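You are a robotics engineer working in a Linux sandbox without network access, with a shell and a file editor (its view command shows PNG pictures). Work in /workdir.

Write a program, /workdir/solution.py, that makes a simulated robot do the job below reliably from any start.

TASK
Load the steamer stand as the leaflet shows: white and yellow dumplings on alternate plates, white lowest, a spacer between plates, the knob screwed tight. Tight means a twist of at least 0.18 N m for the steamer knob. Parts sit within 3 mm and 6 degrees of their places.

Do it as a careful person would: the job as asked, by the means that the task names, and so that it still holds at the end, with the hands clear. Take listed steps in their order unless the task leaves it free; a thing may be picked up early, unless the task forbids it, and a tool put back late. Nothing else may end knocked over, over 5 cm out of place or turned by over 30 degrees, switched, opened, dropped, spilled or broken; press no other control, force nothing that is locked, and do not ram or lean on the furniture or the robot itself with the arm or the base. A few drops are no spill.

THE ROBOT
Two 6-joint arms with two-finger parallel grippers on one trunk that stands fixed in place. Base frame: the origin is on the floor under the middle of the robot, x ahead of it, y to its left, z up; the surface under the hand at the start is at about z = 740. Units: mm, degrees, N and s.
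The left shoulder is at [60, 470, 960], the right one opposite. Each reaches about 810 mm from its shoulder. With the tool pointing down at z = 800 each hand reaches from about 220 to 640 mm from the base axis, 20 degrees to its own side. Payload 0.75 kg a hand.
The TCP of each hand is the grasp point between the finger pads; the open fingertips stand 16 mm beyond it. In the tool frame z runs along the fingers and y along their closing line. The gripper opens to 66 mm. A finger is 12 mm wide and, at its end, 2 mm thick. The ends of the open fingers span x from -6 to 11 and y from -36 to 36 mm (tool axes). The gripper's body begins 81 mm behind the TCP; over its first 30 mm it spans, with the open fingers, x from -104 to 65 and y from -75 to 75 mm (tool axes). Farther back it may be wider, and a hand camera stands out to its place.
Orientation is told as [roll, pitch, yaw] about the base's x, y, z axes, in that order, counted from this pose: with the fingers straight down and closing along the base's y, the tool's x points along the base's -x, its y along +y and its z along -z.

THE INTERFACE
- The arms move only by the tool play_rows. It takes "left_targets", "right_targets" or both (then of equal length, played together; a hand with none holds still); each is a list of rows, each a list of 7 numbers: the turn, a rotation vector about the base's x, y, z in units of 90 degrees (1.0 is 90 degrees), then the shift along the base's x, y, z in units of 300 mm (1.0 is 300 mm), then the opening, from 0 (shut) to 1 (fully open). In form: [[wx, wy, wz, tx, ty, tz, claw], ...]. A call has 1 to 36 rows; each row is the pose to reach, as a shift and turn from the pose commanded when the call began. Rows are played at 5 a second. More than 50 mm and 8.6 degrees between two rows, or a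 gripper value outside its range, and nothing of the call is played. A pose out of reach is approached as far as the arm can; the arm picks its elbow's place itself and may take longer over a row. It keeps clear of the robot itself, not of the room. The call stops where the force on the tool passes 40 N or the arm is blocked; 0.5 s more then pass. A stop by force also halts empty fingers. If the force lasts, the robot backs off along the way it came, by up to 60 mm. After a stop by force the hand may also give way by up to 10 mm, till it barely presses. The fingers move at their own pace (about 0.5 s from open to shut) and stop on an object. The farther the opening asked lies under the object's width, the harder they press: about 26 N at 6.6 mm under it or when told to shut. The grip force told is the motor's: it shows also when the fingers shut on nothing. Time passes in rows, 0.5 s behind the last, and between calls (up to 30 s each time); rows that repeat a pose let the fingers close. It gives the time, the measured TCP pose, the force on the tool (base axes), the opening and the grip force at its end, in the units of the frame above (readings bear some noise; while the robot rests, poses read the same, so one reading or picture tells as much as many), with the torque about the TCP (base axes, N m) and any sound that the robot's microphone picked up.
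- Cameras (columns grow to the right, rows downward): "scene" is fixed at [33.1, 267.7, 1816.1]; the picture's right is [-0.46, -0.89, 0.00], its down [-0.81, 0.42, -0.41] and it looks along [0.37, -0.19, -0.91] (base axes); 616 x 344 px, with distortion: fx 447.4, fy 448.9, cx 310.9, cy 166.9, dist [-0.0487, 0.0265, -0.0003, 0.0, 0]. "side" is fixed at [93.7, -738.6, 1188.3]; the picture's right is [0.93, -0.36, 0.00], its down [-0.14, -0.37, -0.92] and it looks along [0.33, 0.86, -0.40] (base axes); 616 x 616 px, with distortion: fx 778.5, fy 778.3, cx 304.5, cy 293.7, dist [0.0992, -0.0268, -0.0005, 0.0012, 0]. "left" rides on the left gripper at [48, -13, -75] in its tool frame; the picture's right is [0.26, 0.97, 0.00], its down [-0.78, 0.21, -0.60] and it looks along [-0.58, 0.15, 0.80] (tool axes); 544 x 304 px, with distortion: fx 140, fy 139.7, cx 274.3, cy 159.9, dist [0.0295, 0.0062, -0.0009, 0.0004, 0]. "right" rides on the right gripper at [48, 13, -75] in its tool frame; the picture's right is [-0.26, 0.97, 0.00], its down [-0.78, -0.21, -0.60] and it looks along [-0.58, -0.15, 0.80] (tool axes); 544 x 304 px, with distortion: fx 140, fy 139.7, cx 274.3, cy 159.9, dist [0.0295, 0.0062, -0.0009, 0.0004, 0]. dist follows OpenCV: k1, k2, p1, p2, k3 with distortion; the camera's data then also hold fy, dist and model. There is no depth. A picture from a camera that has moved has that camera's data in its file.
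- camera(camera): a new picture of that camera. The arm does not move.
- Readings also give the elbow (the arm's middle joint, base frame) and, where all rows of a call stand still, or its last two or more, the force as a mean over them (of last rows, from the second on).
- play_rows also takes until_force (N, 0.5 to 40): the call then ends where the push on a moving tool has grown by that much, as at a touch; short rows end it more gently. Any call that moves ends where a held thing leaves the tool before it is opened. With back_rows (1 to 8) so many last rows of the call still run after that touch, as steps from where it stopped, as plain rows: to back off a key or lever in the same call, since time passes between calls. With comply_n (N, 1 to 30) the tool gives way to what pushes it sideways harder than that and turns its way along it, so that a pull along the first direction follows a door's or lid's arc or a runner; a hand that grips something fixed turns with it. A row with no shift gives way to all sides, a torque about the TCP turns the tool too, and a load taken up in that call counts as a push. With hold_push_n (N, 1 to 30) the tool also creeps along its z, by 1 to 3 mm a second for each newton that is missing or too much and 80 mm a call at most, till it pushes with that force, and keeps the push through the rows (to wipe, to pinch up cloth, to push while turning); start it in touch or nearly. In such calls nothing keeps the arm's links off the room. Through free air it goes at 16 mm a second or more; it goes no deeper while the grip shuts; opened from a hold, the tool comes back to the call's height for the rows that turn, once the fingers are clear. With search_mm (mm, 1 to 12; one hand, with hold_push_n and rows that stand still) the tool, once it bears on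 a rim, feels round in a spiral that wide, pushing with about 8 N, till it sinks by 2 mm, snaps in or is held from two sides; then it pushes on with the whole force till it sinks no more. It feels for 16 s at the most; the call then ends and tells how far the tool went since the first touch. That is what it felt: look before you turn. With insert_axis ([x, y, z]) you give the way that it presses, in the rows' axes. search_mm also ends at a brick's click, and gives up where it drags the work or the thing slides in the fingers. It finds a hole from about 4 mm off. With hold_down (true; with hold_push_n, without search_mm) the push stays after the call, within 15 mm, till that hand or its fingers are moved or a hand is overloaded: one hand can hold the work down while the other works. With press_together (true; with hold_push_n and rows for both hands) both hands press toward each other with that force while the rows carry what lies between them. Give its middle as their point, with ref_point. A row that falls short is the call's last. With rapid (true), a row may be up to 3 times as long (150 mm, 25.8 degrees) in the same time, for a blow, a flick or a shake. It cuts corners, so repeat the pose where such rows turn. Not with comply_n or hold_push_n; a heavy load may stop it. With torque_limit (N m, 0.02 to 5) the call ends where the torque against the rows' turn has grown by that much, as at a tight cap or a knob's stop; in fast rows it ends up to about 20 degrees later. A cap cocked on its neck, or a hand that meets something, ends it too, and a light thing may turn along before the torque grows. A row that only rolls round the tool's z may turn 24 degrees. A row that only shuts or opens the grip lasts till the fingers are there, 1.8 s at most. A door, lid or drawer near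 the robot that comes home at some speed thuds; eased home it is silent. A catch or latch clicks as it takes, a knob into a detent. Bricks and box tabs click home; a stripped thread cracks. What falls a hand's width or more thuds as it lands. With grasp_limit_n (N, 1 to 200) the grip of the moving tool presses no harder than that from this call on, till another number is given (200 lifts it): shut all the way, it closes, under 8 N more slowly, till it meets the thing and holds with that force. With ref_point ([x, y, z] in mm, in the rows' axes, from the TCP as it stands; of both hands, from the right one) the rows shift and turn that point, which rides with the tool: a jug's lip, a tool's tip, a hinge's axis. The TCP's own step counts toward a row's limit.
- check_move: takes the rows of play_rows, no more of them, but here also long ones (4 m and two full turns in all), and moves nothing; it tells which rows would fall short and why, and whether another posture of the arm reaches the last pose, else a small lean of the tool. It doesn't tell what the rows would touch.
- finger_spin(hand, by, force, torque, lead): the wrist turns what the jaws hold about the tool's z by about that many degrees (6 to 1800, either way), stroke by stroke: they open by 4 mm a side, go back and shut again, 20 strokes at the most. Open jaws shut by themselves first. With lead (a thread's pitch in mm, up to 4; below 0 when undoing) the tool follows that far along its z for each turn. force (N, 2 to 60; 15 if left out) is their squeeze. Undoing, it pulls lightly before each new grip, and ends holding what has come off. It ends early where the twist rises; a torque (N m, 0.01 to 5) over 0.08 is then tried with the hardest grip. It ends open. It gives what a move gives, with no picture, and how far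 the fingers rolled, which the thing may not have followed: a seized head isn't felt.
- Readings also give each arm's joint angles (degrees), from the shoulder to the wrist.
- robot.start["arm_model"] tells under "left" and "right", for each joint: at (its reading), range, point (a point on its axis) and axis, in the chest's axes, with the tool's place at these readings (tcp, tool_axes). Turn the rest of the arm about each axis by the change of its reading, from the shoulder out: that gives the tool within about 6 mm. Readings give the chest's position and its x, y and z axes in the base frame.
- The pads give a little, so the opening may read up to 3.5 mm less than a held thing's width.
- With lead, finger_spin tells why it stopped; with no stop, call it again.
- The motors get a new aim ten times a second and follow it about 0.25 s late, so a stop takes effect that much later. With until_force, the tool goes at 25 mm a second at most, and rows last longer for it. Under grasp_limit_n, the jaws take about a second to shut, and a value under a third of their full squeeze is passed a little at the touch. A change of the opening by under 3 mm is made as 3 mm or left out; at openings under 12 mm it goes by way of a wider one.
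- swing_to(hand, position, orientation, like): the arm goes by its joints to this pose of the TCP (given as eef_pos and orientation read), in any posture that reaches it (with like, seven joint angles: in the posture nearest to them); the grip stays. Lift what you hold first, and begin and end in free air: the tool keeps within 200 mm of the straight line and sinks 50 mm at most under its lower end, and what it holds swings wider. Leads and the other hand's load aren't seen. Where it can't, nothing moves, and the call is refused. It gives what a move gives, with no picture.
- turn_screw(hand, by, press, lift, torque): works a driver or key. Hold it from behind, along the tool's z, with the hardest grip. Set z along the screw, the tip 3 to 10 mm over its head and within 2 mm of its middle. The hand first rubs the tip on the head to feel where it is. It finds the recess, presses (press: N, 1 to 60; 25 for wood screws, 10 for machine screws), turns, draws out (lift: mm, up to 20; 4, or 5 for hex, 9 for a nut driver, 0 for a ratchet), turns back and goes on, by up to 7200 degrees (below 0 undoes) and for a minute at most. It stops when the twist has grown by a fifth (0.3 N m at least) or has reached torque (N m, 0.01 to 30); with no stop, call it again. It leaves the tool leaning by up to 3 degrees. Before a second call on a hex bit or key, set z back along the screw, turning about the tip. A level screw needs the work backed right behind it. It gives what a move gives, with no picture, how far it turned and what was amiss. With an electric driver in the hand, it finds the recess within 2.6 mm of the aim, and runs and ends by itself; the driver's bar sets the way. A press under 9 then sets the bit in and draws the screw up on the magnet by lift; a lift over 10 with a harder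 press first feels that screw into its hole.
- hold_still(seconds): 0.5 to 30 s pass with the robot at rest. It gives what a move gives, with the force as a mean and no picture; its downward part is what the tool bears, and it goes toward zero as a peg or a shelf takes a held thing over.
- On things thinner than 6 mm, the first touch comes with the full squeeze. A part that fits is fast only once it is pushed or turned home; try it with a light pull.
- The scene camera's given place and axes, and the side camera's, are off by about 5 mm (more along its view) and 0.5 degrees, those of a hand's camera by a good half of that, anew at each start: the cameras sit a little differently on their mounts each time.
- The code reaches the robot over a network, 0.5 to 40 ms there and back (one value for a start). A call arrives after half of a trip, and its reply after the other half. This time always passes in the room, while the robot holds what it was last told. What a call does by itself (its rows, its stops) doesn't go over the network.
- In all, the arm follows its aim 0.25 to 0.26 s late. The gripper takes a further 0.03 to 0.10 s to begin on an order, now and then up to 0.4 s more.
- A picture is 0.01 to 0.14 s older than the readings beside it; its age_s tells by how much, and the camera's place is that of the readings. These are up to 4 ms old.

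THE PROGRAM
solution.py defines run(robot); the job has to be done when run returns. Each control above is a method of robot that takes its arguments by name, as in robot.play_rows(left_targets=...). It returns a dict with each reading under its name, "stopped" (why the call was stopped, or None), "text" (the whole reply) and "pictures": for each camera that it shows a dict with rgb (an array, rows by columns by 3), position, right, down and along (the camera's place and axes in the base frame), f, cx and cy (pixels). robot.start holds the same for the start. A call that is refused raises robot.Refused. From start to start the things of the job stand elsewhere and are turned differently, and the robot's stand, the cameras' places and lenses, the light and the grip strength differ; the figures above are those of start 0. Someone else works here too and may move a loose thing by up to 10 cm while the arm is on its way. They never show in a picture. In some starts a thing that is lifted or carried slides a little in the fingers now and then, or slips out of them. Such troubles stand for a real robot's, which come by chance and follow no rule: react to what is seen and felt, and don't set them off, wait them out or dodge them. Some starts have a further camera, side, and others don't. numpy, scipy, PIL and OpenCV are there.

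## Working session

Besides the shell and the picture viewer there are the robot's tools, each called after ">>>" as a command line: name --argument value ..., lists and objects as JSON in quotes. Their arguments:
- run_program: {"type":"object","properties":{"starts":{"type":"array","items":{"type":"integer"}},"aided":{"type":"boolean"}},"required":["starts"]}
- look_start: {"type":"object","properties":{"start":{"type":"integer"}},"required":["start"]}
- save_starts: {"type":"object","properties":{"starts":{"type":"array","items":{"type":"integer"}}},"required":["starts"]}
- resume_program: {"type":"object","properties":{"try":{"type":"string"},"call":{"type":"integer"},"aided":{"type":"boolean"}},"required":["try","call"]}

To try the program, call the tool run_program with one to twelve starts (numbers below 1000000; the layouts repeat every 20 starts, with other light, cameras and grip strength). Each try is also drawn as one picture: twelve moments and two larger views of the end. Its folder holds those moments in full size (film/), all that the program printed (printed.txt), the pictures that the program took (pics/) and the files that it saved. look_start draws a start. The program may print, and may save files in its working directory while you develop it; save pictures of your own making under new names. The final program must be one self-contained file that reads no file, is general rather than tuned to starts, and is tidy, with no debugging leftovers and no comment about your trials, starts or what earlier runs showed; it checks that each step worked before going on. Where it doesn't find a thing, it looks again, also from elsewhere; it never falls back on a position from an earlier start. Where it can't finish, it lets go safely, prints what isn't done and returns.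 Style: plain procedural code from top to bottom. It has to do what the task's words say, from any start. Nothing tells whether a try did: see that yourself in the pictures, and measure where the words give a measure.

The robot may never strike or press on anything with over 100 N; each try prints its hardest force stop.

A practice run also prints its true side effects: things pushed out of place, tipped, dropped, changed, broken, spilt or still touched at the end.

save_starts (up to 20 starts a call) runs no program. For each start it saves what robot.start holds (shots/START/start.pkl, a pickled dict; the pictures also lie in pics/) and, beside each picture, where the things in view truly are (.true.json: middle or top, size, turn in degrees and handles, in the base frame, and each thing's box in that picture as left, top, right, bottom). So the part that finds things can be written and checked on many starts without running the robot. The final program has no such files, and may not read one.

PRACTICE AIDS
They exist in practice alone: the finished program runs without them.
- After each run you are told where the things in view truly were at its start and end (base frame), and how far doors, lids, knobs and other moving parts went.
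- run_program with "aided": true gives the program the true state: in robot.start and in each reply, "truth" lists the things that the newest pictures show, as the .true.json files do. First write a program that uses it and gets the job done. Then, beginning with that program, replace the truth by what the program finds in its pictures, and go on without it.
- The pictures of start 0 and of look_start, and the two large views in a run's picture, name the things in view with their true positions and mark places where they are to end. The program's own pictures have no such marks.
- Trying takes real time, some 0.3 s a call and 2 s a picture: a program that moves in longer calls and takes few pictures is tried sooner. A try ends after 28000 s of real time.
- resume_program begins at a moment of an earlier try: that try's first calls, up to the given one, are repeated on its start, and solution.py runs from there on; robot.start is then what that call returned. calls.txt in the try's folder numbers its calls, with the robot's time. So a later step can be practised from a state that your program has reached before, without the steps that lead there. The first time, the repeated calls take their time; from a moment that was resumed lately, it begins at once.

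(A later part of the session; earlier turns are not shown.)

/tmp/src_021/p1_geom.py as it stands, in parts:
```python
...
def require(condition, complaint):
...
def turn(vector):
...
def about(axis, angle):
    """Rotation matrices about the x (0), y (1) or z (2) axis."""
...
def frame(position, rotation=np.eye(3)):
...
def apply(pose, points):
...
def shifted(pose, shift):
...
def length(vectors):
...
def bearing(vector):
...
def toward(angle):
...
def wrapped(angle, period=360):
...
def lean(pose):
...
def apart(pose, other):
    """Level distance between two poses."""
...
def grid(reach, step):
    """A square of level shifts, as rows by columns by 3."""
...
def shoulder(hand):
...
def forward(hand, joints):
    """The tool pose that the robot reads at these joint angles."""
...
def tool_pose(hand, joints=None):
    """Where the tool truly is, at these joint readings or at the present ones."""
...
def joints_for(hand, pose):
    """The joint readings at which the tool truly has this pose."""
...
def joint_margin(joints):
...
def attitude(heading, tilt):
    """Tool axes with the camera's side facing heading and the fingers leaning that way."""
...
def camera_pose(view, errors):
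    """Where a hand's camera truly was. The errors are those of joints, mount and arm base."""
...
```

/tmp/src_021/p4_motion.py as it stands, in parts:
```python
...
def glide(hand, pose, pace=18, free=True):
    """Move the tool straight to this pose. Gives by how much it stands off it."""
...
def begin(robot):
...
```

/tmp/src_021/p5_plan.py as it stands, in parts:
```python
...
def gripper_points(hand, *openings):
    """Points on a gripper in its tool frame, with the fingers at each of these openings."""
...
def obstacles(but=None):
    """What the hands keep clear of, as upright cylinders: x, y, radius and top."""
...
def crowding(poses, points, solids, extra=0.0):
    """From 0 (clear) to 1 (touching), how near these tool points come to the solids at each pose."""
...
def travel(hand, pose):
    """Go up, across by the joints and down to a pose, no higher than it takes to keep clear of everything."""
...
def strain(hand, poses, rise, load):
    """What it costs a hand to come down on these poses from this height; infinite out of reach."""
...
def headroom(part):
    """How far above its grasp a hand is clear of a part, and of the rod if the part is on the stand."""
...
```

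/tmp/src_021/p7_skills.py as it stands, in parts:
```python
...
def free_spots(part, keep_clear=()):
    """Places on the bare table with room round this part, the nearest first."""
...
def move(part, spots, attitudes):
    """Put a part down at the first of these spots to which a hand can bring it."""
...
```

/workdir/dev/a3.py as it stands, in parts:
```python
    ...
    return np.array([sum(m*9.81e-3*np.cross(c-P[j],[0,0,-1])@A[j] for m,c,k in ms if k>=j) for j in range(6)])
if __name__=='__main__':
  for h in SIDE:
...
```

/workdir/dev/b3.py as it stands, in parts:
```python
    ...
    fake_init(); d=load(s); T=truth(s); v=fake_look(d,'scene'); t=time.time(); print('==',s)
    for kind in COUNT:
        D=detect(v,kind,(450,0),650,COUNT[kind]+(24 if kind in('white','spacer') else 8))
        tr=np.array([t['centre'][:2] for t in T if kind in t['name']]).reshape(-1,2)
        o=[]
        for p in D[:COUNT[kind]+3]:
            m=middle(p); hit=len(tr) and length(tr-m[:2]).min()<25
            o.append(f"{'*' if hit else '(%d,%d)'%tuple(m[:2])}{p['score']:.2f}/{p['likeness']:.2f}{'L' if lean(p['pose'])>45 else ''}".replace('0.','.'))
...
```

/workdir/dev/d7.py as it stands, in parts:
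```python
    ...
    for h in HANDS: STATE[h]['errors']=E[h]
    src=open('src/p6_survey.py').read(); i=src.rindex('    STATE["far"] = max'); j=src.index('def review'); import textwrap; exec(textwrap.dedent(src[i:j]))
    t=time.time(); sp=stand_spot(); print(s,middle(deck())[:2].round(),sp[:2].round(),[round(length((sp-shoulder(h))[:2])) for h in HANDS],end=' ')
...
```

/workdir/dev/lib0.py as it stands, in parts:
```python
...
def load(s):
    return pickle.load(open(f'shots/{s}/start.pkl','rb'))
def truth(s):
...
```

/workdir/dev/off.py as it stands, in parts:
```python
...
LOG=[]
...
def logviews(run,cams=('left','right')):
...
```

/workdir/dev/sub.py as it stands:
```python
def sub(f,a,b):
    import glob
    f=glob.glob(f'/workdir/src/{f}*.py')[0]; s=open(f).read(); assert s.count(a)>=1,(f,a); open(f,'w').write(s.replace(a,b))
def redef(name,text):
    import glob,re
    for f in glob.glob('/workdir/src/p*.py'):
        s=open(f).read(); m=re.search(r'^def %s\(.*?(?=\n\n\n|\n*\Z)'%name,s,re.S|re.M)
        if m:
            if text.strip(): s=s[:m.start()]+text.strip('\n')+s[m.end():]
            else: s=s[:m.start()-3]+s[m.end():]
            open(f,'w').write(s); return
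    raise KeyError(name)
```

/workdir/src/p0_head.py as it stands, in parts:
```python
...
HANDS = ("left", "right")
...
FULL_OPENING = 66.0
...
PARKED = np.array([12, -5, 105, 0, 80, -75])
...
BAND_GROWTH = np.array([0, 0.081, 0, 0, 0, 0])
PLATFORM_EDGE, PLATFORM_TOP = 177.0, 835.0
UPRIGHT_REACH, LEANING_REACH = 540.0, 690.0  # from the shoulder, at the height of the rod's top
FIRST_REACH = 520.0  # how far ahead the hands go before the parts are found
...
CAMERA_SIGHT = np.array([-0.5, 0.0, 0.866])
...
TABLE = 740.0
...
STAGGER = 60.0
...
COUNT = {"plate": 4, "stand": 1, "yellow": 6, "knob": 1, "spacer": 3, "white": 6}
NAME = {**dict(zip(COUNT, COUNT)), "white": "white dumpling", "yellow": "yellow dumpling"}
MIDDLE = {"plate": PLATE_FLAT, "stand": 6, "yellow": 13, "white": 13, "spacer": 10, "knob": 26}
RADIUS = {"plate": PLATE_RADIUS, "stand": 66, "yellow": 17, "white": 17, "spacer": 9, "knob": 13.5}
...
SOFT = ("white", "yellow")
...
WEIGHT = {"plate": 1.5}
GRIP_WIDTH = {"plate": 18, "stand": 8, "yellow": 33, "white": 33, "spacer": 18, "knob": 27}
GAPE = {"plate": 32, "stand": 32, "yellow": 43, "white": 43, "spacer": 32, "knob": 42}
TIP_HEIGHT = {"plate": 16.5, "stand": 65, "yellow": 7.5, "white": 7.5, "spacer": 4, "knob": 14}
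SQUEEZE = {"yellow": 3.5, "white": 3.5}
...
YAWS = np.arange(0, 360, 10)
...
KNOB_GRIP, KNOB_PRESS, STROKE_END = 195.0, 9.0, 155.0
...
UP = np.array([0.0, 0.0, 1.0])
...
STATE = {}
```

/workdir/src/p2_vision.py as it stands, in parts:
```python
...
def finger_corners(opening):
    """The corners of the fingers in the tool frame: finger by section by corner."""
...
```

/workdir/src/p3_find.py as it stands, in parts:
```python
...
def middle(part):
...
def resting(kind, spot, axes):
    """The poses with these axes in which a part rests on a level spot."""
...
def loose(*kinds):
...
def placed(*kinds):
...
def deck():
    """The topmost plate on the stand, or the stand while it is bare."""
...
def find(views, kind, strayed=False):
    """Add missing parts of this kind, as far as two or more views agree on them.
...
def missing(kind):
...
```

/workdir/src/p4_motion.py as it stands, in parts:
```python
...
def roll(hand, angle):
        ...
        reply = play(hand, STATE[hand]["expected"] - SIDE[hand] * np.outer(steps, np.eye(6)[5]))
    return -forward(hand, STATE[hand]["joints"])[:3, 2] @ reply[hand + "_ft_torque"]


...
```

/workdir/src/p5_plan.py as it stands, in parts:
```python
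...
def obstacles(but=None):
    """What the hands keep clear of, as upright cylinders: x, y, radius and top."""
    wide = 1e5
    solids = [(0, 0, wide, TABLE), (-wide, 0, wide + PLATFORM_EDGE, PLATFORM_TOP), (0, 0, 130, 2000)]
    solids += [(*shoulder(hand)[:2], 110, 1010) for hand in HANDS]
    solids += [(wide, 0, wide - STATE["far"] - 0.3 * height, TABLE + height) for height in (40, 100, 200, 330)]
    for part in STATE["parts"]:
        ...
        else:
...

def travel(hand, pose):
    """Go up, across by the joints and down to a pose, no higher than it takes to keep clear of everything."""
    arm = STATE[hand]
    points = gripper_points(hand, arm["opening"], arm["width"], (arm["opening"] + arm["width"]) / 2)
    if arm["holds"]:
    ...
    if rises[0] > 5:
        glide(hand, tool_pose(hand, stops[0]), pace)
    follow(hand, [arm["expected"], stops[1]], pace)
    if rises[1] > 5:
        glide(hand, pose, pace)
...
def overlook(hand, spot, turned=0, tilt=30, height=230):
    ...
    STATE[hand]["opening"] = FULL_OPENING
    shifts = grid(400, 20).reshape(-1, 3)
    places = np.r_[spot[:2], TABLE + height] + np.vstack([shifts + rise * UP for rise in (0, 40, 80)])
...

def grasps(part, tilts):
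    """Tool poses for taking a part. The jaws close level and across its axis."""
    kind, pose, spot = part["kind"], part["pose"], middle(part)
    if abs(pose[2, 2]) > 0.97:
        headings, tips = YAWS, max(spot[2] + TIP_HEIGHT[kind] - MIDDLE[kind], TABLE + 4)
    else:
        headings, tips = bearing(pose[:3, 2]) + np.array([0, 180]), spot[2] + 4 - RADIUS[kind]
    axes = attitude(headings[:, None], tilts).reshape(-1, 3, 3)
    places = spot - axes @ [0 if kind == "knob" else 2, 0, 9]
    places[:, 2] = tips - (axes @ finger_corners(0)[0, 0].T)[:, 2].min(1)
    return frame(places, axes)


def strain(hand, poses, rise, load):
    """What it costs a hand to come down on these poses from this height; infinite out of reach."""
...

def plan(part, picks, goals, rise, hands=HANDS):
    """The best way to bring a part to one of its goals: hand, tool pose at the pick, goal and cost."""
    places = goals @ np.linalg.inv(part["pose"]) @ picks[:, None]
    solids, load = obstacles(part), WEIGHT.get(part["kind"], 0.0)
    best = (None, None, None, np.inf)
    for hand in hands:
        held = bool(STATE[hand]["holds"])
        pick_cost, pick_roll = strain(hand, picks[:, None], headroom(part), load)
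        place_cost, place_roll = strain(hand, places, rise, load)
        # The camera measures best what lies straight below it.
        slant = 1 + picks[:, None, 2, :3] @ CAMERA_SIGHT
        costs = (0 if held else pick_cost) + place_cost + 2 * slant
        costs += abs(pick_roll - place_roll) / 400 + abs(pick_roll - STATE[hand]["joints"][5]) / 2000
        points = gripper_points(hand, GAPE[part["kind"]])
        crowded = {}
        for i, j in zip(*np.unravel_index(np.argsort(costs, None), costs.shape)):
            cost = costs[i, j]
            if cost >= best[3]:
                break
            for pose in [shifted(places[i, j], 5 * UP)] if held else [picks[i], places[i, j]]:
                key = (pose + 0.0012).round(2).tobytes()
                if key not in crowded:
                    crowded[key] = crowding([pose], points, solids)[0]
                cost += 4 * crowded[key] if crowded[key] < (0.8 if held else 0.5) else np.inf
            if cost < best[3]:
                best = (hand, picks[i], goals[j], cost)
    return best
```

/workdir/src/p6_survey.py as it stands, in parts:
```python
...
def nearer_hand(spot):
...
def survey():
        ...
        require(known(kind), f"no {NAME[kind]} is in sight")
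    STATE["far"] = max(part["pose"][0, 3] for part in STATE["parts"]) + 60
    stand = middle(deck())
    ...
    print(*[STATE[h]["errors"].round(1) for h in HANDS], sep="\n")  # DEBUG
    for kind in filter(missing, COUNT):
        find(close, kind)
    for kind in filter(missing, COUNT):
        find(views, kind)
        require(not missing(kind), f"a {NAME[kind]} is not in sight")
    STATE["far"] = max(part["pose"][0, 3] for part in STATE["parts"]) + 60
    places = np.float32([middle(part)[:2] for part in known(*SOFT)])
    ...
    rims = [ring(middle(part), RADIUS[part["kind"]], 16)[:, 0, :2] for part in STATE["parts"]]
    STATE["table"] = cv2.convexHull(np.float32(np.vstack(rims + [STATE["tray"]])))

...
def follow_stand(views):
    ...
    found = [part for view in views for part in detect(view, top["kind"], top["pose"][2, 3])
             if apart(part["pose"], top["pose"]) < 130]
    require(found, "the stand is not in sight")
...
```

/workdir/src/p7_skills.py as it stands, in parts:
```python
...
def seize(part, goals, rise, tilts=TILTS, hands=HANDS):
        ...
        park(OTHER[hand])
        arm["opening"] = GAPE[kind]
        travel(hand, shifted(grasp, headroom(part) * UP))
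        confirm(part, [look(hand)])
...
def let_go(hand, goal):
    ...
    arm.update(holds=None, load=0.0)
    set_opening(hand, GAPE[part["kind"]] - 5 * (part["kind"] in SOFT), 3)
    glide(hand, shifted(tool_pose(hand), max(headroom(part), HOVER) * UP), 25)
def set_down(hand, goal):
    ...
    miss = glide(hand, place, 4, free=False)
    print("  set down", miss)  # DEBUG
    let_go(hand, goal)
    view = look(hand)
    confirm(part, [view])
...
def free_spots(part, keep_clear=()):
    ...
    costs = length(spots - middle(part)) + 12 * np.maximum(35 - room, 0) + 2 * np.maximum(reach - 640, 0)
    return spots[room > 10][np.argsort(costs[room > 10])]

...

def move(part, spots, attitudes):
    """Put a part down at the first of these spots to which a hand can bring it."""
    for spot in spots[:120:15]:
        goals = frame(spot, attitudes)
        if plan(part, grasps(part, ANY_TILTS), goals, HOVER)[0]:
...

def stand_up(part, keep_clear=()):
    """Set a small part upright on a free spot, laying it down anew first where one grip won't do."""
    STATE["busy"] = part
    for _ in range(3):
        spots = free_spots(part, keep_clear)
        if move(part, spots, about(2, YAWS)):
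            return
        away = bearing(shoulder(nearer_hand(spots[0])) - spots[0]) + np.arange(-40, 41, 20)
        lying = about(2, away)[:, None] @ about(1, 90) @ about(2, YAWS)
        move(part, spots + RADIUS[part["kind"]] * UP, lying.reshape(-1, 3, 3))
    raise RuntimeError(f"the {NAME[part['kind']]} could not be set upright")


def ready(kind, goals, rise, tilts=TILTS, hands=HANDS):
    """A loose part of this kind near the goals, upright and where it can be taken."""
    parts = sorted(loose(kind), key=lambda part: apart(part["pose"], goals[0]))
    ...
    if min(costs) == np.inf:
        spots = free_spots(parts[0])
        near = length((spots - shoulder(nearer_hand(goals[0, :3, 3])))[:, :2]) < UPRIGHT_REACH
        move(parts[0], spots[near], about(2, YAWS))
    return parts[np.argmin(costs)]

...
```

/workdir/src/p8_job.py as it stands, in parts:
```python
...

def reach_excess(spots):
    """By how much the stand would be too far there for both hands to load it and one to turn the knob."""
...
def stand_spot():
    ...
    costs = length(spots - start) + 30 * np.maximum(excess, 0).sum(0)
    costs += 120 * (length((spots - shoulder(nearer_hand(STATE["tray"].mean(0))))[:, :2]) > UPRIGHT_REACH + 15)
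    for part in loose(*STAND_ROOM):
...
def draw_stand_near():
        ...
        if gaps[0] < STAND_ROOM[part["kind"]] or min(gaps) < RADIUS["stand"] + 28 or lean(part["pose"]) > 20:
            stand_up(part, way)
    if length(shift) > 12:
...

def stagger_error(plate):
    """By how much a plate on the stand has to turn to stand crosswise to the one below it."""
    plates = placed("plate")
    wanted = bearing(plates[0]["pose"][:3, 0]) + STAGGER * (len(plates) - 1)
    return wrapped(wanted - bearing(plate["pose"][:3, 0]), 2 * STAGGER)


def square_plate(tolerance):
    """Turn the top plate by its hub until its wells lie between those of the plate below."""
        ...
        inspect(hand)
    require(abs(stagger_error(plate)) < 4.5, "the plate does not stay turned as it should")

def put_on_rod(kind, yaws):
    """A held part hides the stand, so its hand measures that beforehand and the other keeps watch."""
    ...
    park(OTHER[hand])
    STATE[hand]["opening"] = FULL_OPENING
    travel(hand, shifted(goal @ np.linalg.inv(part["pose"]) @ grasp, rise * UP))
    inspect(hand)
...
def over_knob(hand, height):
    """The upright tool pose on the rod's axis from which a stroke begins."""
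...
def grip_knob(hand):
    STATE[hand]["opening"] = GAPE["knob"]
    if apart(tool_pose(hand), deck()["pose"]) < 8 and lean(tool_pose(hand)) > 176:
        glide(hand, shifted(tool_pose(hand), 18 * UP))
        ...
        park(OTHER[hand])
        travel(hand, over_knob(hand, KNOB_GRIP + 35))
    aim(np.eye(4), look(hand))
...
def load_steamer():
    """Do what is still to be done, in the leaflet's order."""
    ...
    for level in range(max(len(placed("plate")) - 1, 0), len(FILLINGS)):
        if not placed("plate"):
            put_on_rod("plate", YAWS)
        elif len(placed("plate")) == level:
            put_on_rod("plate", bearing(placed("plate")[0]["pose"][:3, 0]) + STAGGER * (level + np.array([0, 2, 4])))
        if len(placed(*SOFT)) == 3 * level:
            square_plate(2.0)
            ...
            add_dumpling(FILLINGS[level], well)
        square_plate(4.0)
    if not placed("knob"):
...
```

View /workdir/v/a.png

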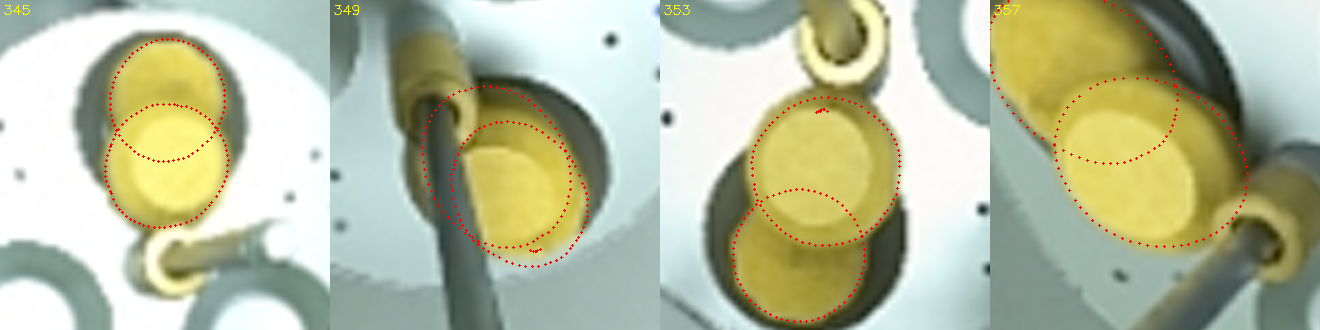

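```bash
cd /workdir && python - <<'E'
import sys; sys.path.insert(0,'dev')
from sub import *
redef('grasps','''
def grasps(part, tilts):
    """Tool poses for taking a part. The jaws close level and, unless it is round, across its axis."""
    kind, pose, spot = part["kind"], part["pose"], middle(part)
    if kind in SOFT or abs(pose[2, 2]) > 0.94:
        headings, tips = YAWS, max(spot[2] + TIP_HEIGHT[kind] - MIDDLE[kind], TABLE + 4)
    else:
        headings, tips = np.array([0, 180]), spot[2] + 4 - RADIUS[kind]
    headings = headings + bearing(pose[:3, 2]) * (lean(pose) > 20)
    axes = attitude(headings[:, None], tilts).reshape(-1, 3, 3)
    places = spot - axes @ [0 if kind == "knob" else 2, 0, 9]
    places[:, 2] = tips - (axes @ finger_corners(0)[0, 0].T)[:, 2].min(1)
    return frame(places, axes)
''')
redef('plan','''
def plan(part, picks, goals, rise, hands=HANDS):
    """The best way to bring a part to one of its goals: hand, tool pose at the pick, goal and cost."""
    places = goals @ np.linalg.inv(part["pose"]) @ picks[:, None]
    solids, load = obstacles(part), WEIGHT.get(part["kind"], 0.0)
    best = (None, None, None, np.inf)
    for hand in hands:
        held = bool(STATE[hand]["holds"])
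        pick_cost, pick_roll = strain(hand, picks[:, None], headroom(part), load)
        place_cost, place_roll = strain(hand, places, rise, load)
        # The camera measures best what lies straight below it.
        slant = 1 + picks[:, None, 2, :3] @ CAMERA_SIGHT
        costs = (0 if held else pick_cost) + place_cost + 2 * slant
        costs += abs(pick_roll - place_roll) / 400 + abs(pick_roll - STATE[hand]["joints"][5]) / 2000
        costs[(abs(places[..., 2, 1]) > (0.3 if held else 0.1)) | (places[..., 2, 2] > -0.4)] = np.inf
        points = gripper_points(hand, GAPE[part["kind"]])
        crowded = {}
        for i, j in zip(*np.unravel_index(np.argsort(costs, None), costs.shape)):
            cost = costs[i, j]
            if cost >= best[3]:
                break
            for pose in [shifted(places[i, j], 5 * UP)] if held else [picks[i], places[i, j]]:
                key = (pose + 0.0012).round(2).tobytes()
                if key not in crowded and cost < best[3]:
                    # The robot keeps clear of its own body by its readings.
                    read = forward(hand, joints_for(hand, pose))
                    crowded[key] = max(crowding([pose], points, solids)[0], crowding([read], points, BODY, 8)[0])
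                cost += 4 * crowded[key] if crowded.get(key, 1) < (0.8 if held else 0.5) else np.inf
            if cost < best[3]:
                best = (hand, picks[i], goals[j], cost)
    return best
''')
sub('p5','''    wide = 1e5
    solids = [(0, 0, wide, TABLE), (-wide, 0, wide + PLATFORM_EDGE, PLATFORM_TOP), (0, 0, 130, 2000)]
    solids += [(*shoulder(hand)[:2], 110, 1010) for hand in HANDS]
    solids += [(wide, 0, wide - STATE["far"]''','''    solids = [(0, 0, WIDE, TABLE), *BODY]
    solids += [(WIDE, 0, WIDE - STATE["far"]''')
sub('p0','''PLATFORM_EDGE, PLATFORM_TOP = 177.0, 835.0
''','''PLATFORM_EDGE, WIDE = 177.0, 1e5
# The platform, the trunk and the arms' bases as upright cylinders: x, y, radius and top.
BODY = np.array([(-WIDE, 0, WIDE + PLATFORM_EDGE, 835), (0, 0, 130, 2000), (60, 470, 110, 1010), (60, -470, 110, 1010)])
''')
sub('p7','''def move(part, spots, attitudes):
    """Put a part down at the first of these spots to which a hand can bring it."""
    for spot in spots[:120:15]:
        goals = frame(spot, attitudes)''','''def move(part, spots, axes):
    """Put a part down, with one of these sets of axes, at the first spot to which a hand can bring it."""
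    for spot in spots[:120:15]:
        goals = resting(part["kind"], spot, axes)''')
redef('stand_up','''
def stand_up(part, keep_clear=()):
    """Set a small part upright on a free spot, laying it down in between where one grip won't do."""
    STATE["busy"] = part
    for _ in range(5):
        spots, axes = free_spots(part, keep_clear), part["pose"][:3, :3]
        heading = bearing(axes[:, 2])
        righted = about(2, YAWS) @ turn(min(lean(axes), 90) * toward(heading - 90)) @ axes
        handy = about(2, bearing(shoulder(nearer_hand(spots[0])) - spots[0]) - heading + np.arange(-40, 41, 20))
        moved = any(move(part, spots, goal) for goal in (righted, handy @ axes, about(2, YAWS) @ axes))
        require(moved, f"no hand gets at the {NAME[part['kind']]}")
        if lean(part["pose"]) < 20:
            return
    raise RuntimeError(f"the {NAME[part['kind']]} could not be set upright")
''')
sub('p7','''        spots = free_spots(parts[0])
        near = length((spots - shoulder(nearer_hand(goals[0, :3, 3])))[:, :2]) < UPRIGHT_REACH
        move(parts[0], spots[near], about(2, YAWS))
''','''        arrived = dict(parts[0], pose=goals[0])
        hand = plan(arrived, grasps(arrived, tilts), goals[:1], rise, hands)[0]
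        require(hand, f"no hand gets at the place for the {NAME[kind]}")
        spots = free_spots(parts[0])
        move(parts[0], spots[length((spots - shoulder(hand))[:, :2]) < UPRIGHT_REACH], about(2, YAWS))
''')
sub('p7','GAPE[part["kind"]] - 5 * (part["kind"] in SOFT)','GAPE[part["kind"]] - 7 * (part["kind"] in SOFT)')
sub('p0','"yellow": 7.5, "white": 7.5','"yellow": 8.5, "white": 8.5')
sub('p7','''    print("  set down", miss)  # DEBUG
''','''    print("  set down", miss)  # DEBUG
    require(miss[2] < 5 or goal[2, 3] < TABLE + 1 or lean(goal) > 20, "something is in the way")
''')
sub('p7','''    require(miss[2] < 5 or goal[2, 3] < TABLE + 1 or lean(goal) > 20, "something is in the way")
''','')
E
python - <<'E'
exec(open('/workdir/dev/off.py').read())
T=frame([248.8,-152.6,775.3],Rotation.from_euler('xyz',[3.9,44.9,-81.6],degrees=True).as_matrix()@about(1,180))
P=apply(T,gripper_points('right',42)); d=np.hypot(np.maximum(P[:,0]-177,0),np.maximum(P[:,2]-835,0)); print(d.min(),P[d.argmin()],P[:,0].min(),(d==0).sum(), P[d==0].min(0) if (d==0).any() else 0)
# closest read poses that were reached without complaint
import glob
for f in sorted(glob.glob('/workdir/runs/02[01]*/log.pkl')):
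    L=pickle.load(open(f,'rb')); best=(99,)
    for i,(n,kw,r,st) in enumerate(L):
        if n!='play_rows': continue
        h='left' if 'left_targets' in kw else 'right'
        if r[h+'_eef_pos'][0]>360: continue
        T=frame(r[h+'_eef_pos'],Rotation.from_euler('xyz',r[h+'_orientation'],degrees=True).as_matrix()@about(1,180))
        P=apply(T,gripper_points(h,42)); d=np.hypot(np.maximum(P[:,0]-177,0),np.maximum(P[:,2]-835,0))
        best=min(best,(round(d.min()),i,list(P[d.argmin()].round())))
    print(f[14:25],best[0],best[1],np.array(best[2]))
E
```

```text
0.0 [ 176.58 -211.58  828.93] 174.92139289181608 2 [ 175.75 -211.58  828.93]
020_start20 4 236 [180.  86. 836.]
020_start21 63 48 [178. 304. 898.]
020_start23 14 635 [190. -66. 841.]
020_start24 18 203 [195. -53. 841.]
021_start20 7 263 [184. 128. 823.]
021_start21 27 66 [196.  86. 855.]
021_start22 13 191 [190. -61. 815.]
021_start29 0 56 [ 177. -212.  829.]
021_start30 19 157 [196.  33. 835.]
021_start37 1 55 [178. -63. 834.]
```

```bash
cd /workdir && python - <<'E'
import sys; sys.path.insert(0,'dev')
from sub import *
sub('p5','crowding([read], points, BODY, 8)','crowding([read], points, BODY)')
sub('p8','''        if not placed("plate"):
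            put_on_rod("plate", YAWS)
        elif len(placed("plate")) == level:
            put_on_rod("plate", bearing(placed("plate")[0]["pose"][:3, 0]) + STAGGER * (level + np.array([0, 2, 4])))
''','''        if len(placed("plate")) == level:
            put_on_rod("plate", plate_yaws(level))
''')
sub('p8','''def stagger_error(plate):
    """By how much a plate on the stand has to turn to stand crosswise to the one below it."""
    plates = placed("plate")
    wanted = bearing(plates[0]["pose"][:3, 0]) + STAGGER * (len(plates) - 1)
    return wrapped(wanted - bearing(plate["pose"][:3, 0]), 2 * STAGGER)
''','''def plate_yaws(level):
    """The ways in which a plate may be turned. No well is to lie right behind the rod for the hand that fills it."""
    if not placed("plate"):
        return bearing(middle(deck()) - shoulder(tray_hand())) + STAGGER * (np.arange(6) + 0.5)
    return bearing(placed("plate")[0]["pose"][:3, 0]) + STAGGER * (level + np.array([0, 2, 4]))


def stagger_error(plate):
    """By how much the top plate has to turn to stand crosswise to the one below it."""
    return wrapped(plate_yaws(len(placed("plate")) - 1)[0] - bearing(plate["pose"][:3, 0]), 2 * STAGGER)
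''')
sub('p8','''    costs += 120 * (length((spots - shoulder(nearer_hand(STATE["tray"].mean(0))))[:, :2]) > UPRIGHT_REACH + 15)''',
'''    costs += 300 * (length((spots - shoulder(tray_hand()))[:, :2]) > UPRIGHT_REACH + 15)''')
sub('p8','''def reach_excess(''','''def tray_hand():
    return nearer_hand(STATE["tray"].mean(0))


def reach_excess(''')
sub('p8','square_plate(4.0)','square_plate(2.5)')
sub('p8','abs(stagger_error(plate)) < 4.5','abs(stagger_error(plate)) < 3.5')
E
cat > dev/states.py <<'E'
"""surveyed states for all layouts"""
import sys
exec(open('dev/off.py').read())
runs={0:'021_start20',1:'021_start21',2:'021_start22',3:'020_start23',4:'020_start24',6:'015_start6',9:'021_start29',10:'021_start30',11:'015_start11',17:'021_start37'}
for s in map(int,sys.argv[1:]):
    run=runs.get(s,f'022_start{s}')
    L,V=logviews(run); V=V[:25]; st=V[-1]['st']
    STATE['parts']=[p for p in st['parts']]; [STATE[h].update(errors=st[h]['errors']) for h in HANDS]
    for v in V: v['pose']=camera_pose(v,STATE[v['hand']]['errors'])
    STATE['parts']=[p for p in STATE['parts'] if not(p['kind']=='spacer' and lean(p['pose'])>20)]
    for k in filter(missing,COUNT): find(V[14:24],k)
    for k in filter(missing,COUNT): find(V[:24],k)
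    print(s,[k for k in COUNT if missing(k)])
    pickle.dump((STATE['parts'],{h:STATE[h]['errors'] for h in HANDS}),open(f'dev/state{s}.pkl','wb'))
E
cat > dev/sim.py <<'E'
"""kinematic dry run of the whole job"""
import sys,io,contextlib,time,traceback
exec(open('dev/off.py').read())
NOTES=[]
def play(hand,path,**o):
    arm=STATE[hand]; LOG.append(0)
    if joint_margin(path).min()<-3.5: NOTES.append('limit@%d %s'%(len(LOG),path[joint_margin(path).argmin()].round()))
    part=arm['holds'] or STATE.get('busy')
    c=crowding(tool_pose(hand,path),gripper_points(hand,max(arm['opening'],GRIP_WIDTH[part['kind']])),obstacles(part)[:9].tolist() and np.delete(obstacles(part),[5,6,7,8],0))
    if c.max()>.95: NOTES.append('touch@%d %s %s'%(len(LOG),part['kind'],tool_pose(hand,path[c.argmax()])[:3,3].round()))
    arm.update(expected=path[-1],joints=path[-1],borne=arm['load'],width=arm['opening'] or GRIP_WIDTH[part['kind']])
    if arm['holds']: part['pose']=tool_pose(hand)@arm['grip']
    return {hand+'_ft_torque':np.zeros(3)}
look=lambda hand:{'hand':hand}
locate=lambda *a:True
gauge=watch_stand=lambda *a:None
plate_depth=lambda h:0
best_fit=lambda *a:{'score':0}
seen_on_rod=lambda *a:True
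tighten_knob=lambda:None
def setup(s):
    parts,err=pickle.load(open(f'dev/state{s}.pkl','rb'))
    begin(types.SimpleNamespace(start=pickle.load(open(f'shots/{s}/start.pkl','rb')),Refused=KeyError))
    STATE['parts']=parts
    for h in HANDS: STATE[h].update(errors=err[h],joints=PARKED*1.,expected=PARKED*1.)
    import inspect as _i
    src=open('src/p6_survey.py').read(); a=src.rindex('    STATE["far"] = max'); b=src.index('\n\n\n',a)
    exec('if 1:\n'+src[a:b],globals()); STATE['busy']=deck(); NOTES.clear(); LOG.clear()
if __name__=='__main__':
  for s in map(int,sys.argv[1:]):
    setup(s); buf=io.StringIO(); t=time.time(); p0=middle(deck())
    with contextlib.redirect_stdout(buf): ok=attempt(load_steamer)
    T=[l.split() for l in buf.getvalue().splitlines() if l.startswith('== take')]
    print(s,ok,p0[:2].round(),middle(deck())[:2].round(),'R%d'%length((middle(deck())-shoulder('right'))[:2]),' '.join((l[2][:2].upper() if l[4]=='left' else l[2][:2])+l[-1] for l in T),'t%d'%(time.time()-t),NOTES[:4],[l for l in buf.getvalue().splitlines() if l.startswith('Mis')],flush=True)
E
(python dev/states.py {0..9} > /tmp/a.txt & python dev/states.py {10..19} > /tmp/b.txt; wait; cat /tmp/a.txt /tmp/b.txt | grep -v find | tr '\n' ' ')
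```

```text
0 [] 1 [] 2 [] 3 [] 4 [] 5 [] 6 ['plate', 'yellow', 'knob'] 7 [] 8 ['knob'] 9 [] 10 [] 11 ['plate'] 12 ['knob'] 13 [] 14 [] 15 [] 16 [] 17 [] 18 ['knob'] 19 [] 
```

```bash
cd /workdir && (python dev/sim.py {0..9} > /tmp/a.txt 2>&1 & python dev/sim.py {10..19} > /tmp/b.txt 2>&1; wait; cat /tmp/a.txt /tmp/b.txt)
```

```text
0 False [385.  61.] [335.  11.] R554 kn20 SP20 sp30 ST47 PL47 SP47 WH42 wh0 wh30 PL47 sp20 ye30 ye30 ye20 PL42 SP30 wh30 wh42 wh30 PL30 ye30 ye37 ye30 t92 [] ['Mishap: no hand gets at the knob.']
1 True [463.  19.] [413. -66.] R536 KN47 st47 PL47 sp47 wh30 wh42 wh20 PL47 SP37 ye30 ye37 ye30 PL47 sp30 wh37 wh20 wh30 PL47 ye30 ye30 ye20 KN10 kn0 t31 [] []
2 True [512.   1.] [402. -54.] R538 kn30 SP37 st47 PL47 SP47 wh30 wh37 wh30 PL47 SP37 ye42 ye20 ye20 PL37 sp30 wh37 wh30 wh20 PL42 ye30 ye37 ye20 kn0 t25 [] []
3 True [406.  -3.] [416. -68.] R537 st47 PL47 SP47 wh37 wh30 wh30 PL47 sp20 ye42 ye30 ye30 PL47 sp30 wh37 wh30 wh30 PL47 ye20 ye30 ye30 kn0 t25 [] []
4 True [451. -58.] [431. -78.] R539 st47 PL47 sp47 wh30 wh47 wh30 PL47 sp20 ye30 ye42 ye20 PL47 sp30 wh37 wh30 wh30 PL47 ye37 ye30 ye30 kn0 t23 [] []
5 True [524.  25.] [434. -80.] R539 kn30 st47 PL47 SP47 wh42 wh20 wh30 PL47 sp37 ye47 ye30 ye20 PL47 sp20 wh30 wh30 wh30 PL47 ye20 ye37 ye30 kn0 t22 [] []
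Traceback (most recent call last):
  File "/workdir/dev/sim.py", line 31, in <module>
    setup(s); buf=io.StringIO(); t=time.time(); p0=middle(deck())
    ~~~~~^^^
  File "/workdir/dev/sim.py", line 28, in setup
    exec('if 1:\n'+src[a:b],globals()); STATE['busy']=deck(); NOTES.clear(); LOG.clear()
                                                      ~~~~^^
  File "/workdir/src/p3_find.py", line 166, in deck
    return (known("stand") + placed("plate"))[-1]
                             ~~~~~~^^^^^^^^^
  File "/workdir/src/p3_find.py", line 161, in placed
    return sorted((part for part in known(*kinds) if part["placed"]), key=lambda part: part["pose"][2, 3])
  File "/workdir/src/p3_find.py", line 161, in <genexpr>
    return sorted((part for part in known(*kinds) if part["placed"]), key=lambda part: part["pose"][2, 3])
                                                     ~~~~^^^^^^^^^^
KeyError: 'placed'
10 False [571.  61.] [446.  96.] R685 kn30 SP37 sp42 ST47 PL47 SP47 wh42 t7 [] ['Mishap: no hand gets at the white dumpling.']
Traceback (most recent call last):
  File "/workdir/dev/sim.py", line 31, in <module>
    setup(s); buf=io.StringIO(); t=time.time(); p0=middle(deck())
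    ~~~~~^^^
  File "/workdir/dev/sim.py", line 28, in setup
    exec('if 1:\n'+src[a:b],globals()); STATE['busy']=deck(); NOTES.clear(); LOG.clear()
                                                      ~~~~^^
  File "/workdir/src/p3_find.py", line 166, in deck
    return (known("stand") + placed("plate"))[-1]
                             ~~~~~~^^^^^^^^^
  File "/workdir/src/p3_find.py", line 161, in placed
    return sorted((part for part in known(*kinds) if part["placed"]), key=lambda part: part["pose"][2, 3])
  File "/workdir/src/p3_find.py", line 161, in <genexpr>
    return sorted((part for part in known(*kinds) if part["placed"]), key=lambda part: part["pose"][2, 3])
                                                     ~~~~^^^^^^^^^^
KeyError: 'placed'
```

```bash
cd /workdir && python - <<'E'
import sys; sys.path.insert(0,'dev')
from sub import *
sub('p6','''    for kind in filter(missing, COUNT):
        find(close, kind)
    for kind in filter(missing, COUNT):
        find(views, kind)
        require(not missing(kind), f"a {NAME[kind]} is not in sight")
''','''    for kind in COUNT:
        for chosen in (close, views):
            if missing(kind):
                find(chosen, kind)
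        require(not missing(kind), f"a {NAME[kind]} is not in sight")
''')
sub('p6','''    STATE["table"] = cv2.convexHull(np.float32(np.vstack(rims + [STATE["tray"]])))''',
'''    corners = np.vstack(rims + [STATE["tray"]])
    front = [(corners[:, 0].min(), y) for y in (-150, 150)]
    STATE["table"] = cv2.convexHull(np.float32(np.vstack([corners, front])))''')
sub('p8','''    costs += 300 * (length((spots - shoulder(tray_hand()))[:, :2]) > UPRIGHT_REACH + 15)''',
'''    costs += 2 * np.maximum(length((spots - shoulder(tray_hand()))[:, :2]) - UPRIGHT_REACH - 15, 0)''')
sub('p7','''[:, :2]) < UPRIGHT_REACH], about''','''[:, :2]) < UPRIGHT_REACH + 35], about''')
E
sed -i "s/^    STATE\['parts'\]=\[p for p in STATE\['parts'\] if not(p.*/    STATE['parts']=[dict(kind=p['kind'],pose=p['pose'],placed=False) for p in known(*FLAT,'yellow')] if s not in (6,11) else []/" dev/states.py
(python dev/states.py 6 8 12 > /tmp/a.txt & python dev/states.py 11 18 > /tmp/b.txt; wait; cat /tmp/a.txt /tmp/b.txt | grep -v find | tr '\n' ' ');  (python dev/sim.py 0 {6..11} > /tmp/a.txt 2>&1 & python dev/sim.py {12..19} > /tmp/b.txt 2>&1; wait; cat /tmp/a.txt /tmp/b.txt)
```

```text
6 ['plate', 'stand', 'yellow', 'knob', 'spacer', 'white'] 8 [] 12 [] 11 ['plate', 'stand', 'spacer'] 18 [] 0 True [385.  61.] [380.  36.] R598 ST47 PL47 sp47 WH42 wh30 wh30 PL47 SP47 ye20 YE20 ye30 ye30 PL37 SP42 wh30 wh42 wh37 PL30 ye37 ye42 ye30 KN0 t35 [] []
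Traceback (most recent call last):
  File "/workdir/dev/sim.py", line 31, in <module>
    setup(s); buf=io.StringIO(); t=time.time(); p0=middle(deck())
    ~~~~~^^^
  File "/workdir/dev/sim.py", line 28, in setup
    exec('if 1:\n'+src[a:b],globals()); STATE['busy']=deck(); NOTES.clear(); LOG.clear()
                                                      ~~~~^^
  File "/workdir/src/p3_find.py", line 166, in deck
    return (known("stand") + placed("plate"))[-1]
           ~~~~~~~~~~~~~~~~~~~~~~~~~~~~~~~~~~^^^^
IndexError: list index out of range
12 True [474.  28.] [424. -77.] R536 st47 PL47 sp47 wh30 wh37 wh30 PL47 sp20 ye42 ye20 ye20 PL47 sp30 wh30 wh30 wh30 PL47 ye30 ye30 ye30 kn0 t31 [] []
13 True [531. -53.] [451. -98.] R540 kn30 sp20 st47 PL47 sp47 wh30 wh47 wh20 PL47 sp20 ye42 ye30 ye20 PL47 sp30 wh30 wh30 wh30 PL47 ye30 ye30 ye20 KN20 kn0 t25 [] []
14 True [428. -44.] [423. -74.] R537 st47 PL47 sp47 wh47 wh30 wh30 PL47 sp20 ye20 ye30 ye42 PL47 sp30 wh20 wh37 wh30 PL47 ye30 ye37 ye20 kn0 t24 ['touch@184 yellow [425. -29. 873.]'] []
15 True [555.  31.] [410. -59.] R539 KN20 SP20 sp30 st47 PL47 sp47 wh20 wh37 wh20 PL47 SP37 ye20 ye37 ye30 PL42 SP42 wh37 wh20 wh30 PL42 ye30 ye30 ye20 kn42 kn0 t28 [] []
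16 True [421.  25.] [376.  35.] R595 SP20 ST47 PL47 SP47 WH37 wh30 wh30 PL47 SP47 ye20 YE30 ye30 ye37 PL37 sp10 wh30 wh42 wh37 PL30 ye37 ye47 ye30 KN0 t44 [] []
17 True [565. -18.] [405. -43.] R549 kn20 SP20 SP30 sp37 st47 PL47 SP47 wh30 wh37 wh30 PL47 SP37 ye42 ye37 ye42 PL42 sp47 wh30 wh20 wh30 PL42 ye37 ye30 ye37 kn0 t32 ['touch@89 spacer [384.  76. 758.]'] []
18 True [485. -35.] [440. -85.] R540 sp20 st47 PL47 sp47 wh30 wh30 wh30 PL47 sp20 ye47 ye20 ye30 PL47 sp20 wh30 wh30 wh30 PL47 ye20 ye37 ye20 kn0 t31 [] []
19 True [514.  43.] [339.   8.] R553 KN30 SP20 SP37 sp20 ST47 PL47 sp47 wh0 wh30 wh37 PL47 SP30 ye30 ye30 ye20 PL37 sp30 wh30 wh42 wh30 PL30 ye37 ye30 ye30 KN0 t49 [] []
```

```bash
cd /workdir && cat > dev/g5.py <<'E'
import sys
s,at=int(sys.argv[1]),int(sys.argv[2]); __name__='x'
exec(open('dev/sim.py').read())
_p=play
def play(hand,path,**o):
    if at-4<=len(LOG)<=at:
        T=tool_pose(hand,path); part=STATE[hand]['holds'] or STATE['busy']; S=obstacles(part); G=gripper_points(hand,max(STATE[hand]['opening'],GRIP_WIDTH[part['kind']]))
        c=crowding(T,G,S); k=c.argmax(); P=apply(T[k],G); D=np.hypot(np.maximum(length(P[:,None,:2]-S[:,:2])-S[:,2],0),np.maximum(P[:,None,2]-S[:,3],0)); i,j=np.unravel_index(D.argmin(),D.shape)
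        print(len(LOG)+1,[f.name for f in traceback.extract_stack()[-6:-1]],hand,len(path),T[-1,:3,3].round(),path[-1].round(),c.round(1),G[i],S[j],file=sys.stderr)
    if len(LOG)>at: sys.exit()
    return _p(hand,path,**o)
setup(s)
with contextlib.redirect_stdout(io.StringIO()): load_steamer()
E
(python dev/g5.py 14 184; python dev/g5.py 17 89) 2>&1 & python dev/sim.py 7 8 9 10 > /tmp/a.txt; wait; cat /tmp/a.txt
```

```text
181 ['load_steamer', 'add_dumpling', 'set_down', 'glide', 'follow'] right 3 [425. -29. 818.] [ 64.  52.  64. -49.  68. -75.] [0. 0. 0.] [ -4.  -19.5  16. ] [422.82 -73.87  75.5  798.7 ]
182 ['load_steamer', 'add_dumpling', 'set_down', 'let_go', 'set_opening'] right 3 [425. -29. 818.] [ 64.  52.  64. -49.  68. -75.] [0. 0. 0.] [ -4. -21.  16.] [422.82 -73.87  75.5  798.7 ]
183 ['add_dumpling', 'set_down', 'let_go', 'glide', 'follow'] right 3 [425. -29. 863.] [ 64.  48.  63. -48.  72. -79.] [0. 0. 0.] [10.12 23.25  9.  ] [422.82 -73.87   9.   840.3 ]
184 ['put_on_rod', 'park', 'travel', 'glide', 'follow'] right 5 [425. -29. 943.] [ 64.  42.  57. -45.  80. -87.] [1.  0.8 0.  0.  0. ] [11.75 40.5   2.  ] [422.82 -73.87   4.   904.81]
185 ['load_steamer', 'put_on_rod', 'park', 'travel', 'follow'] right 14 [ 386. -394. 1013.] [ 12.  -5. 105.  -0.  80. -75.] [0. 0. 0. 0. 0. 0. 0. 0. 0. 0. 0. 0. 0. 0.] [-4.  33.5 16. ] [422.82 -73.87   3.2  912.81]
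86 ['take', 'seize', 'descend', 'glide', 'follow'] left 3 [384.  76. 780.] [ 67.  44.  93. -67.  53. -58.] [0. 0. 0.] [-106.  -21. -150.] [-100000.       0.  100177.     835.]
87 ['take', 'seize', 'descend', 'glide', 'follow'] left 3 [384.  76. 766.] [ 67.  46.  93. -68.  53. -56.] [0. 0. 0.] [-14. -17. -12.] [357.95  73.16   9.   760.  ]
88 ['take', 'seize', 'descend', 'glide', 'follow'] left 3 [384.  76. 758.] [ 67.  47.  92. -69.  53. -55.] [0. 0. 0.] [-16.25 -17.25 -18.5 ] [357.95  73.16   9.   760.  ]
89 ['load_steamer', 'put_on_rod', 'take', 'seize', 'set_opening'] left 3 [384.  76. 758.] [ 67.  47.  92. -69.  53. -55.] [1. 1. 1.] [-16.25 -10.25 -18.5 ] [357.95  73.16   9.   760.  ]
90 ['load_steamer', 'put_on_rod', 'take', 'glide', 'follow'] left 5 [384.  76. 803.] [ 67.  41.  94. -65.  55. -61.] [0.2 0.  0.  0.  0. ] [-14. -10. -12.] [357.95  73.16   9.   760.  ]
7 True [498.  16.] [403. -54.] R539 SP20 kn20 st47 PL47 SP47 wh30 wh37 wh30 PL47 sp30 ye30 ye37 ye20 PL42 SP42 wh20 wh37 wh30 PL47 ye30 ye37 ye20 kn0 t31 [] []
8 True [527. -33.] [427. -83.] R533 kn30 sp20 sp10 st47 PL47 sp47 wh20 wh42 wh20 PL47 sp20 ye30 ye20 ye47 PL47 SP42 wh30 wh20 wh30 PL47 ye37 ye30 ye30 KN20 kn0 t22 ['touch@227 yellow [471. -78. 872.]'] []
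9 True [418. -37.] [428. -77.] R537 kn20 kn47 st47 PL47 sp47 wh30 wh30 wh42 PL47 sp20 ye47 ye20 ye30 PL47 sp30 wh30 wh30 wh30 PL47 ye37 ye30 ye20 kn0 t27 ['touch@128 white [430. -33. 832.]'] []
10 False [571.  61.] [396.  51.] R619 kn37 SP37 sp37 ST47 PL47 SP47 wh37 t8 [] ['Mishap: no hand gets at the white dumpling.']
```

```bash
cd /workdir && python - <<'E'
import sys; sys.path.insert(0,'dev')
from sub import *
sub('p5','def travel(hand, pose):','def travel(hand, pose, opening=0.0):')
sub('p5','''gripper_points(hand, arm["opening"], arm["width"], (arm["opening"] + arm["width"]) / 2)''','''gripper_points(hand, *np.linspace(arm["width"], opening, 3))''')
sub('p5','''        glide(hand, tool_pose(hand, stops[0]), pace)
''','''        glide(hand, tool_pose(hand, stops[0]), pace)
    arm["opening"] = opening
''')
sub('p5','''        STATE[hand]["opening"] = FULL_OPENING
        travel(hand, tool_pose(hand, PARKED))''','''        travel(hand, tool_pose(hand, PARKED), FULL_OPENING)''')
sub('p5','''    STATE[hand]["opening"] = FULL_OPENING
    shifts = grid(400''','''    shifts = grid(400''')
sub('p5','''            travel(hand, pose)
''','''            travel(hand, pose, FULL_OPENING)
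''')
sub('p7','''        arm["opening"] = GAPE[kind]
        travel(hand, shifted(grasp, headroom(part) * UP))''','''        travel(hand, shifted(grasp, headroom(part) * UP), GAPE[kind])''')
sub('p8','''    STATE[hand]["opening"] = FULL_OPENING
    travel(hand, shifted(goal @ np.linalg.inv(part["pose"]) @ grasp, rise * UP))''','''    travel(hand, shifted(goal @ np.linalg.inv(part["pose"]) @ grasp, rise * UP), FULL_OPENING)''')
sub('p8','''    STATE[hand]["opening"] = GAPE["knob"]
    if apart''','''    if apart''')
sub('p8','travel(hand, over_knob(hand, KNOB_GRIP + 35))','travel(hand, over_knob(hand, KNOB_GRIP + 35), GAPE["knob"])')
sub('p5','''gripper_points(hand, GAPE[part["kind"]])''','''gripper_points(hand, GAPE[part["kind"]], GRIP_WIDTH[part["kind"]])''')
sub('p7','return spots[room > 10][np.argsort(costs[room > 10])]','return spots[room > 15][np.argsort(costs[room > 15])]')
E
grep -n '"opening"\] =' src/*.py
cat > dev/g6.py <<'E'
import sys
s=int(sys.argv[1]); __name__='x'
exec(open('dev/sim.py').read())
setup(s); attempt(load_steamer)
im=np.full((600,1000,3),255,np.uint8); px=lambda p:(int(550-p[1]),int(780-p[0]))
for poly in ('tray','table'): cv2.polylines(im,[np.array([px(p) for p in STATE[poly].reshape(-1,2)])],True,(0,0,0))
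for p in STATE['parts']: cv2.circle(im,px(middle(p)),int(RADIUS[p['kind']]),(0,0,255))
d=min(loose('white'),key=lambda p:apart(p['pose'],deck()['pose']))
for p in free_spots(d): cv2.circle(im,px(p),1,(0,160,0))
for h in HANDS: cv2.circle(im,px(shoulder(h)),575,(255,0,0))
cv2.imwrite('v/a.png',im)
E
python dev/g6.py 10 | grep "==\|Mish"
```

```text
src/p4_motion.py:114:    STATE[hand]["opening"] = float(np.clip(opening, 0, FULL_OPENING))
src/p5_plan.py:78:    arm["opening"] = opening
src/p8_job.py:219:        if not part and arm["opening"] == 0:
== take knob 0 right head 113 tilt 37
== take spacer 14 left head -100 tilt 37
== take spacer 27 right head 80 tilt 37
== take stand 40 left head -10 tilt 47
== take plate 51 left head 30 tilt 47
== take spacer 73 left head 50 tilt 47
== take white 93 right head 80 tilt 37
Mishap: no hand gets at the white dumpling.
```

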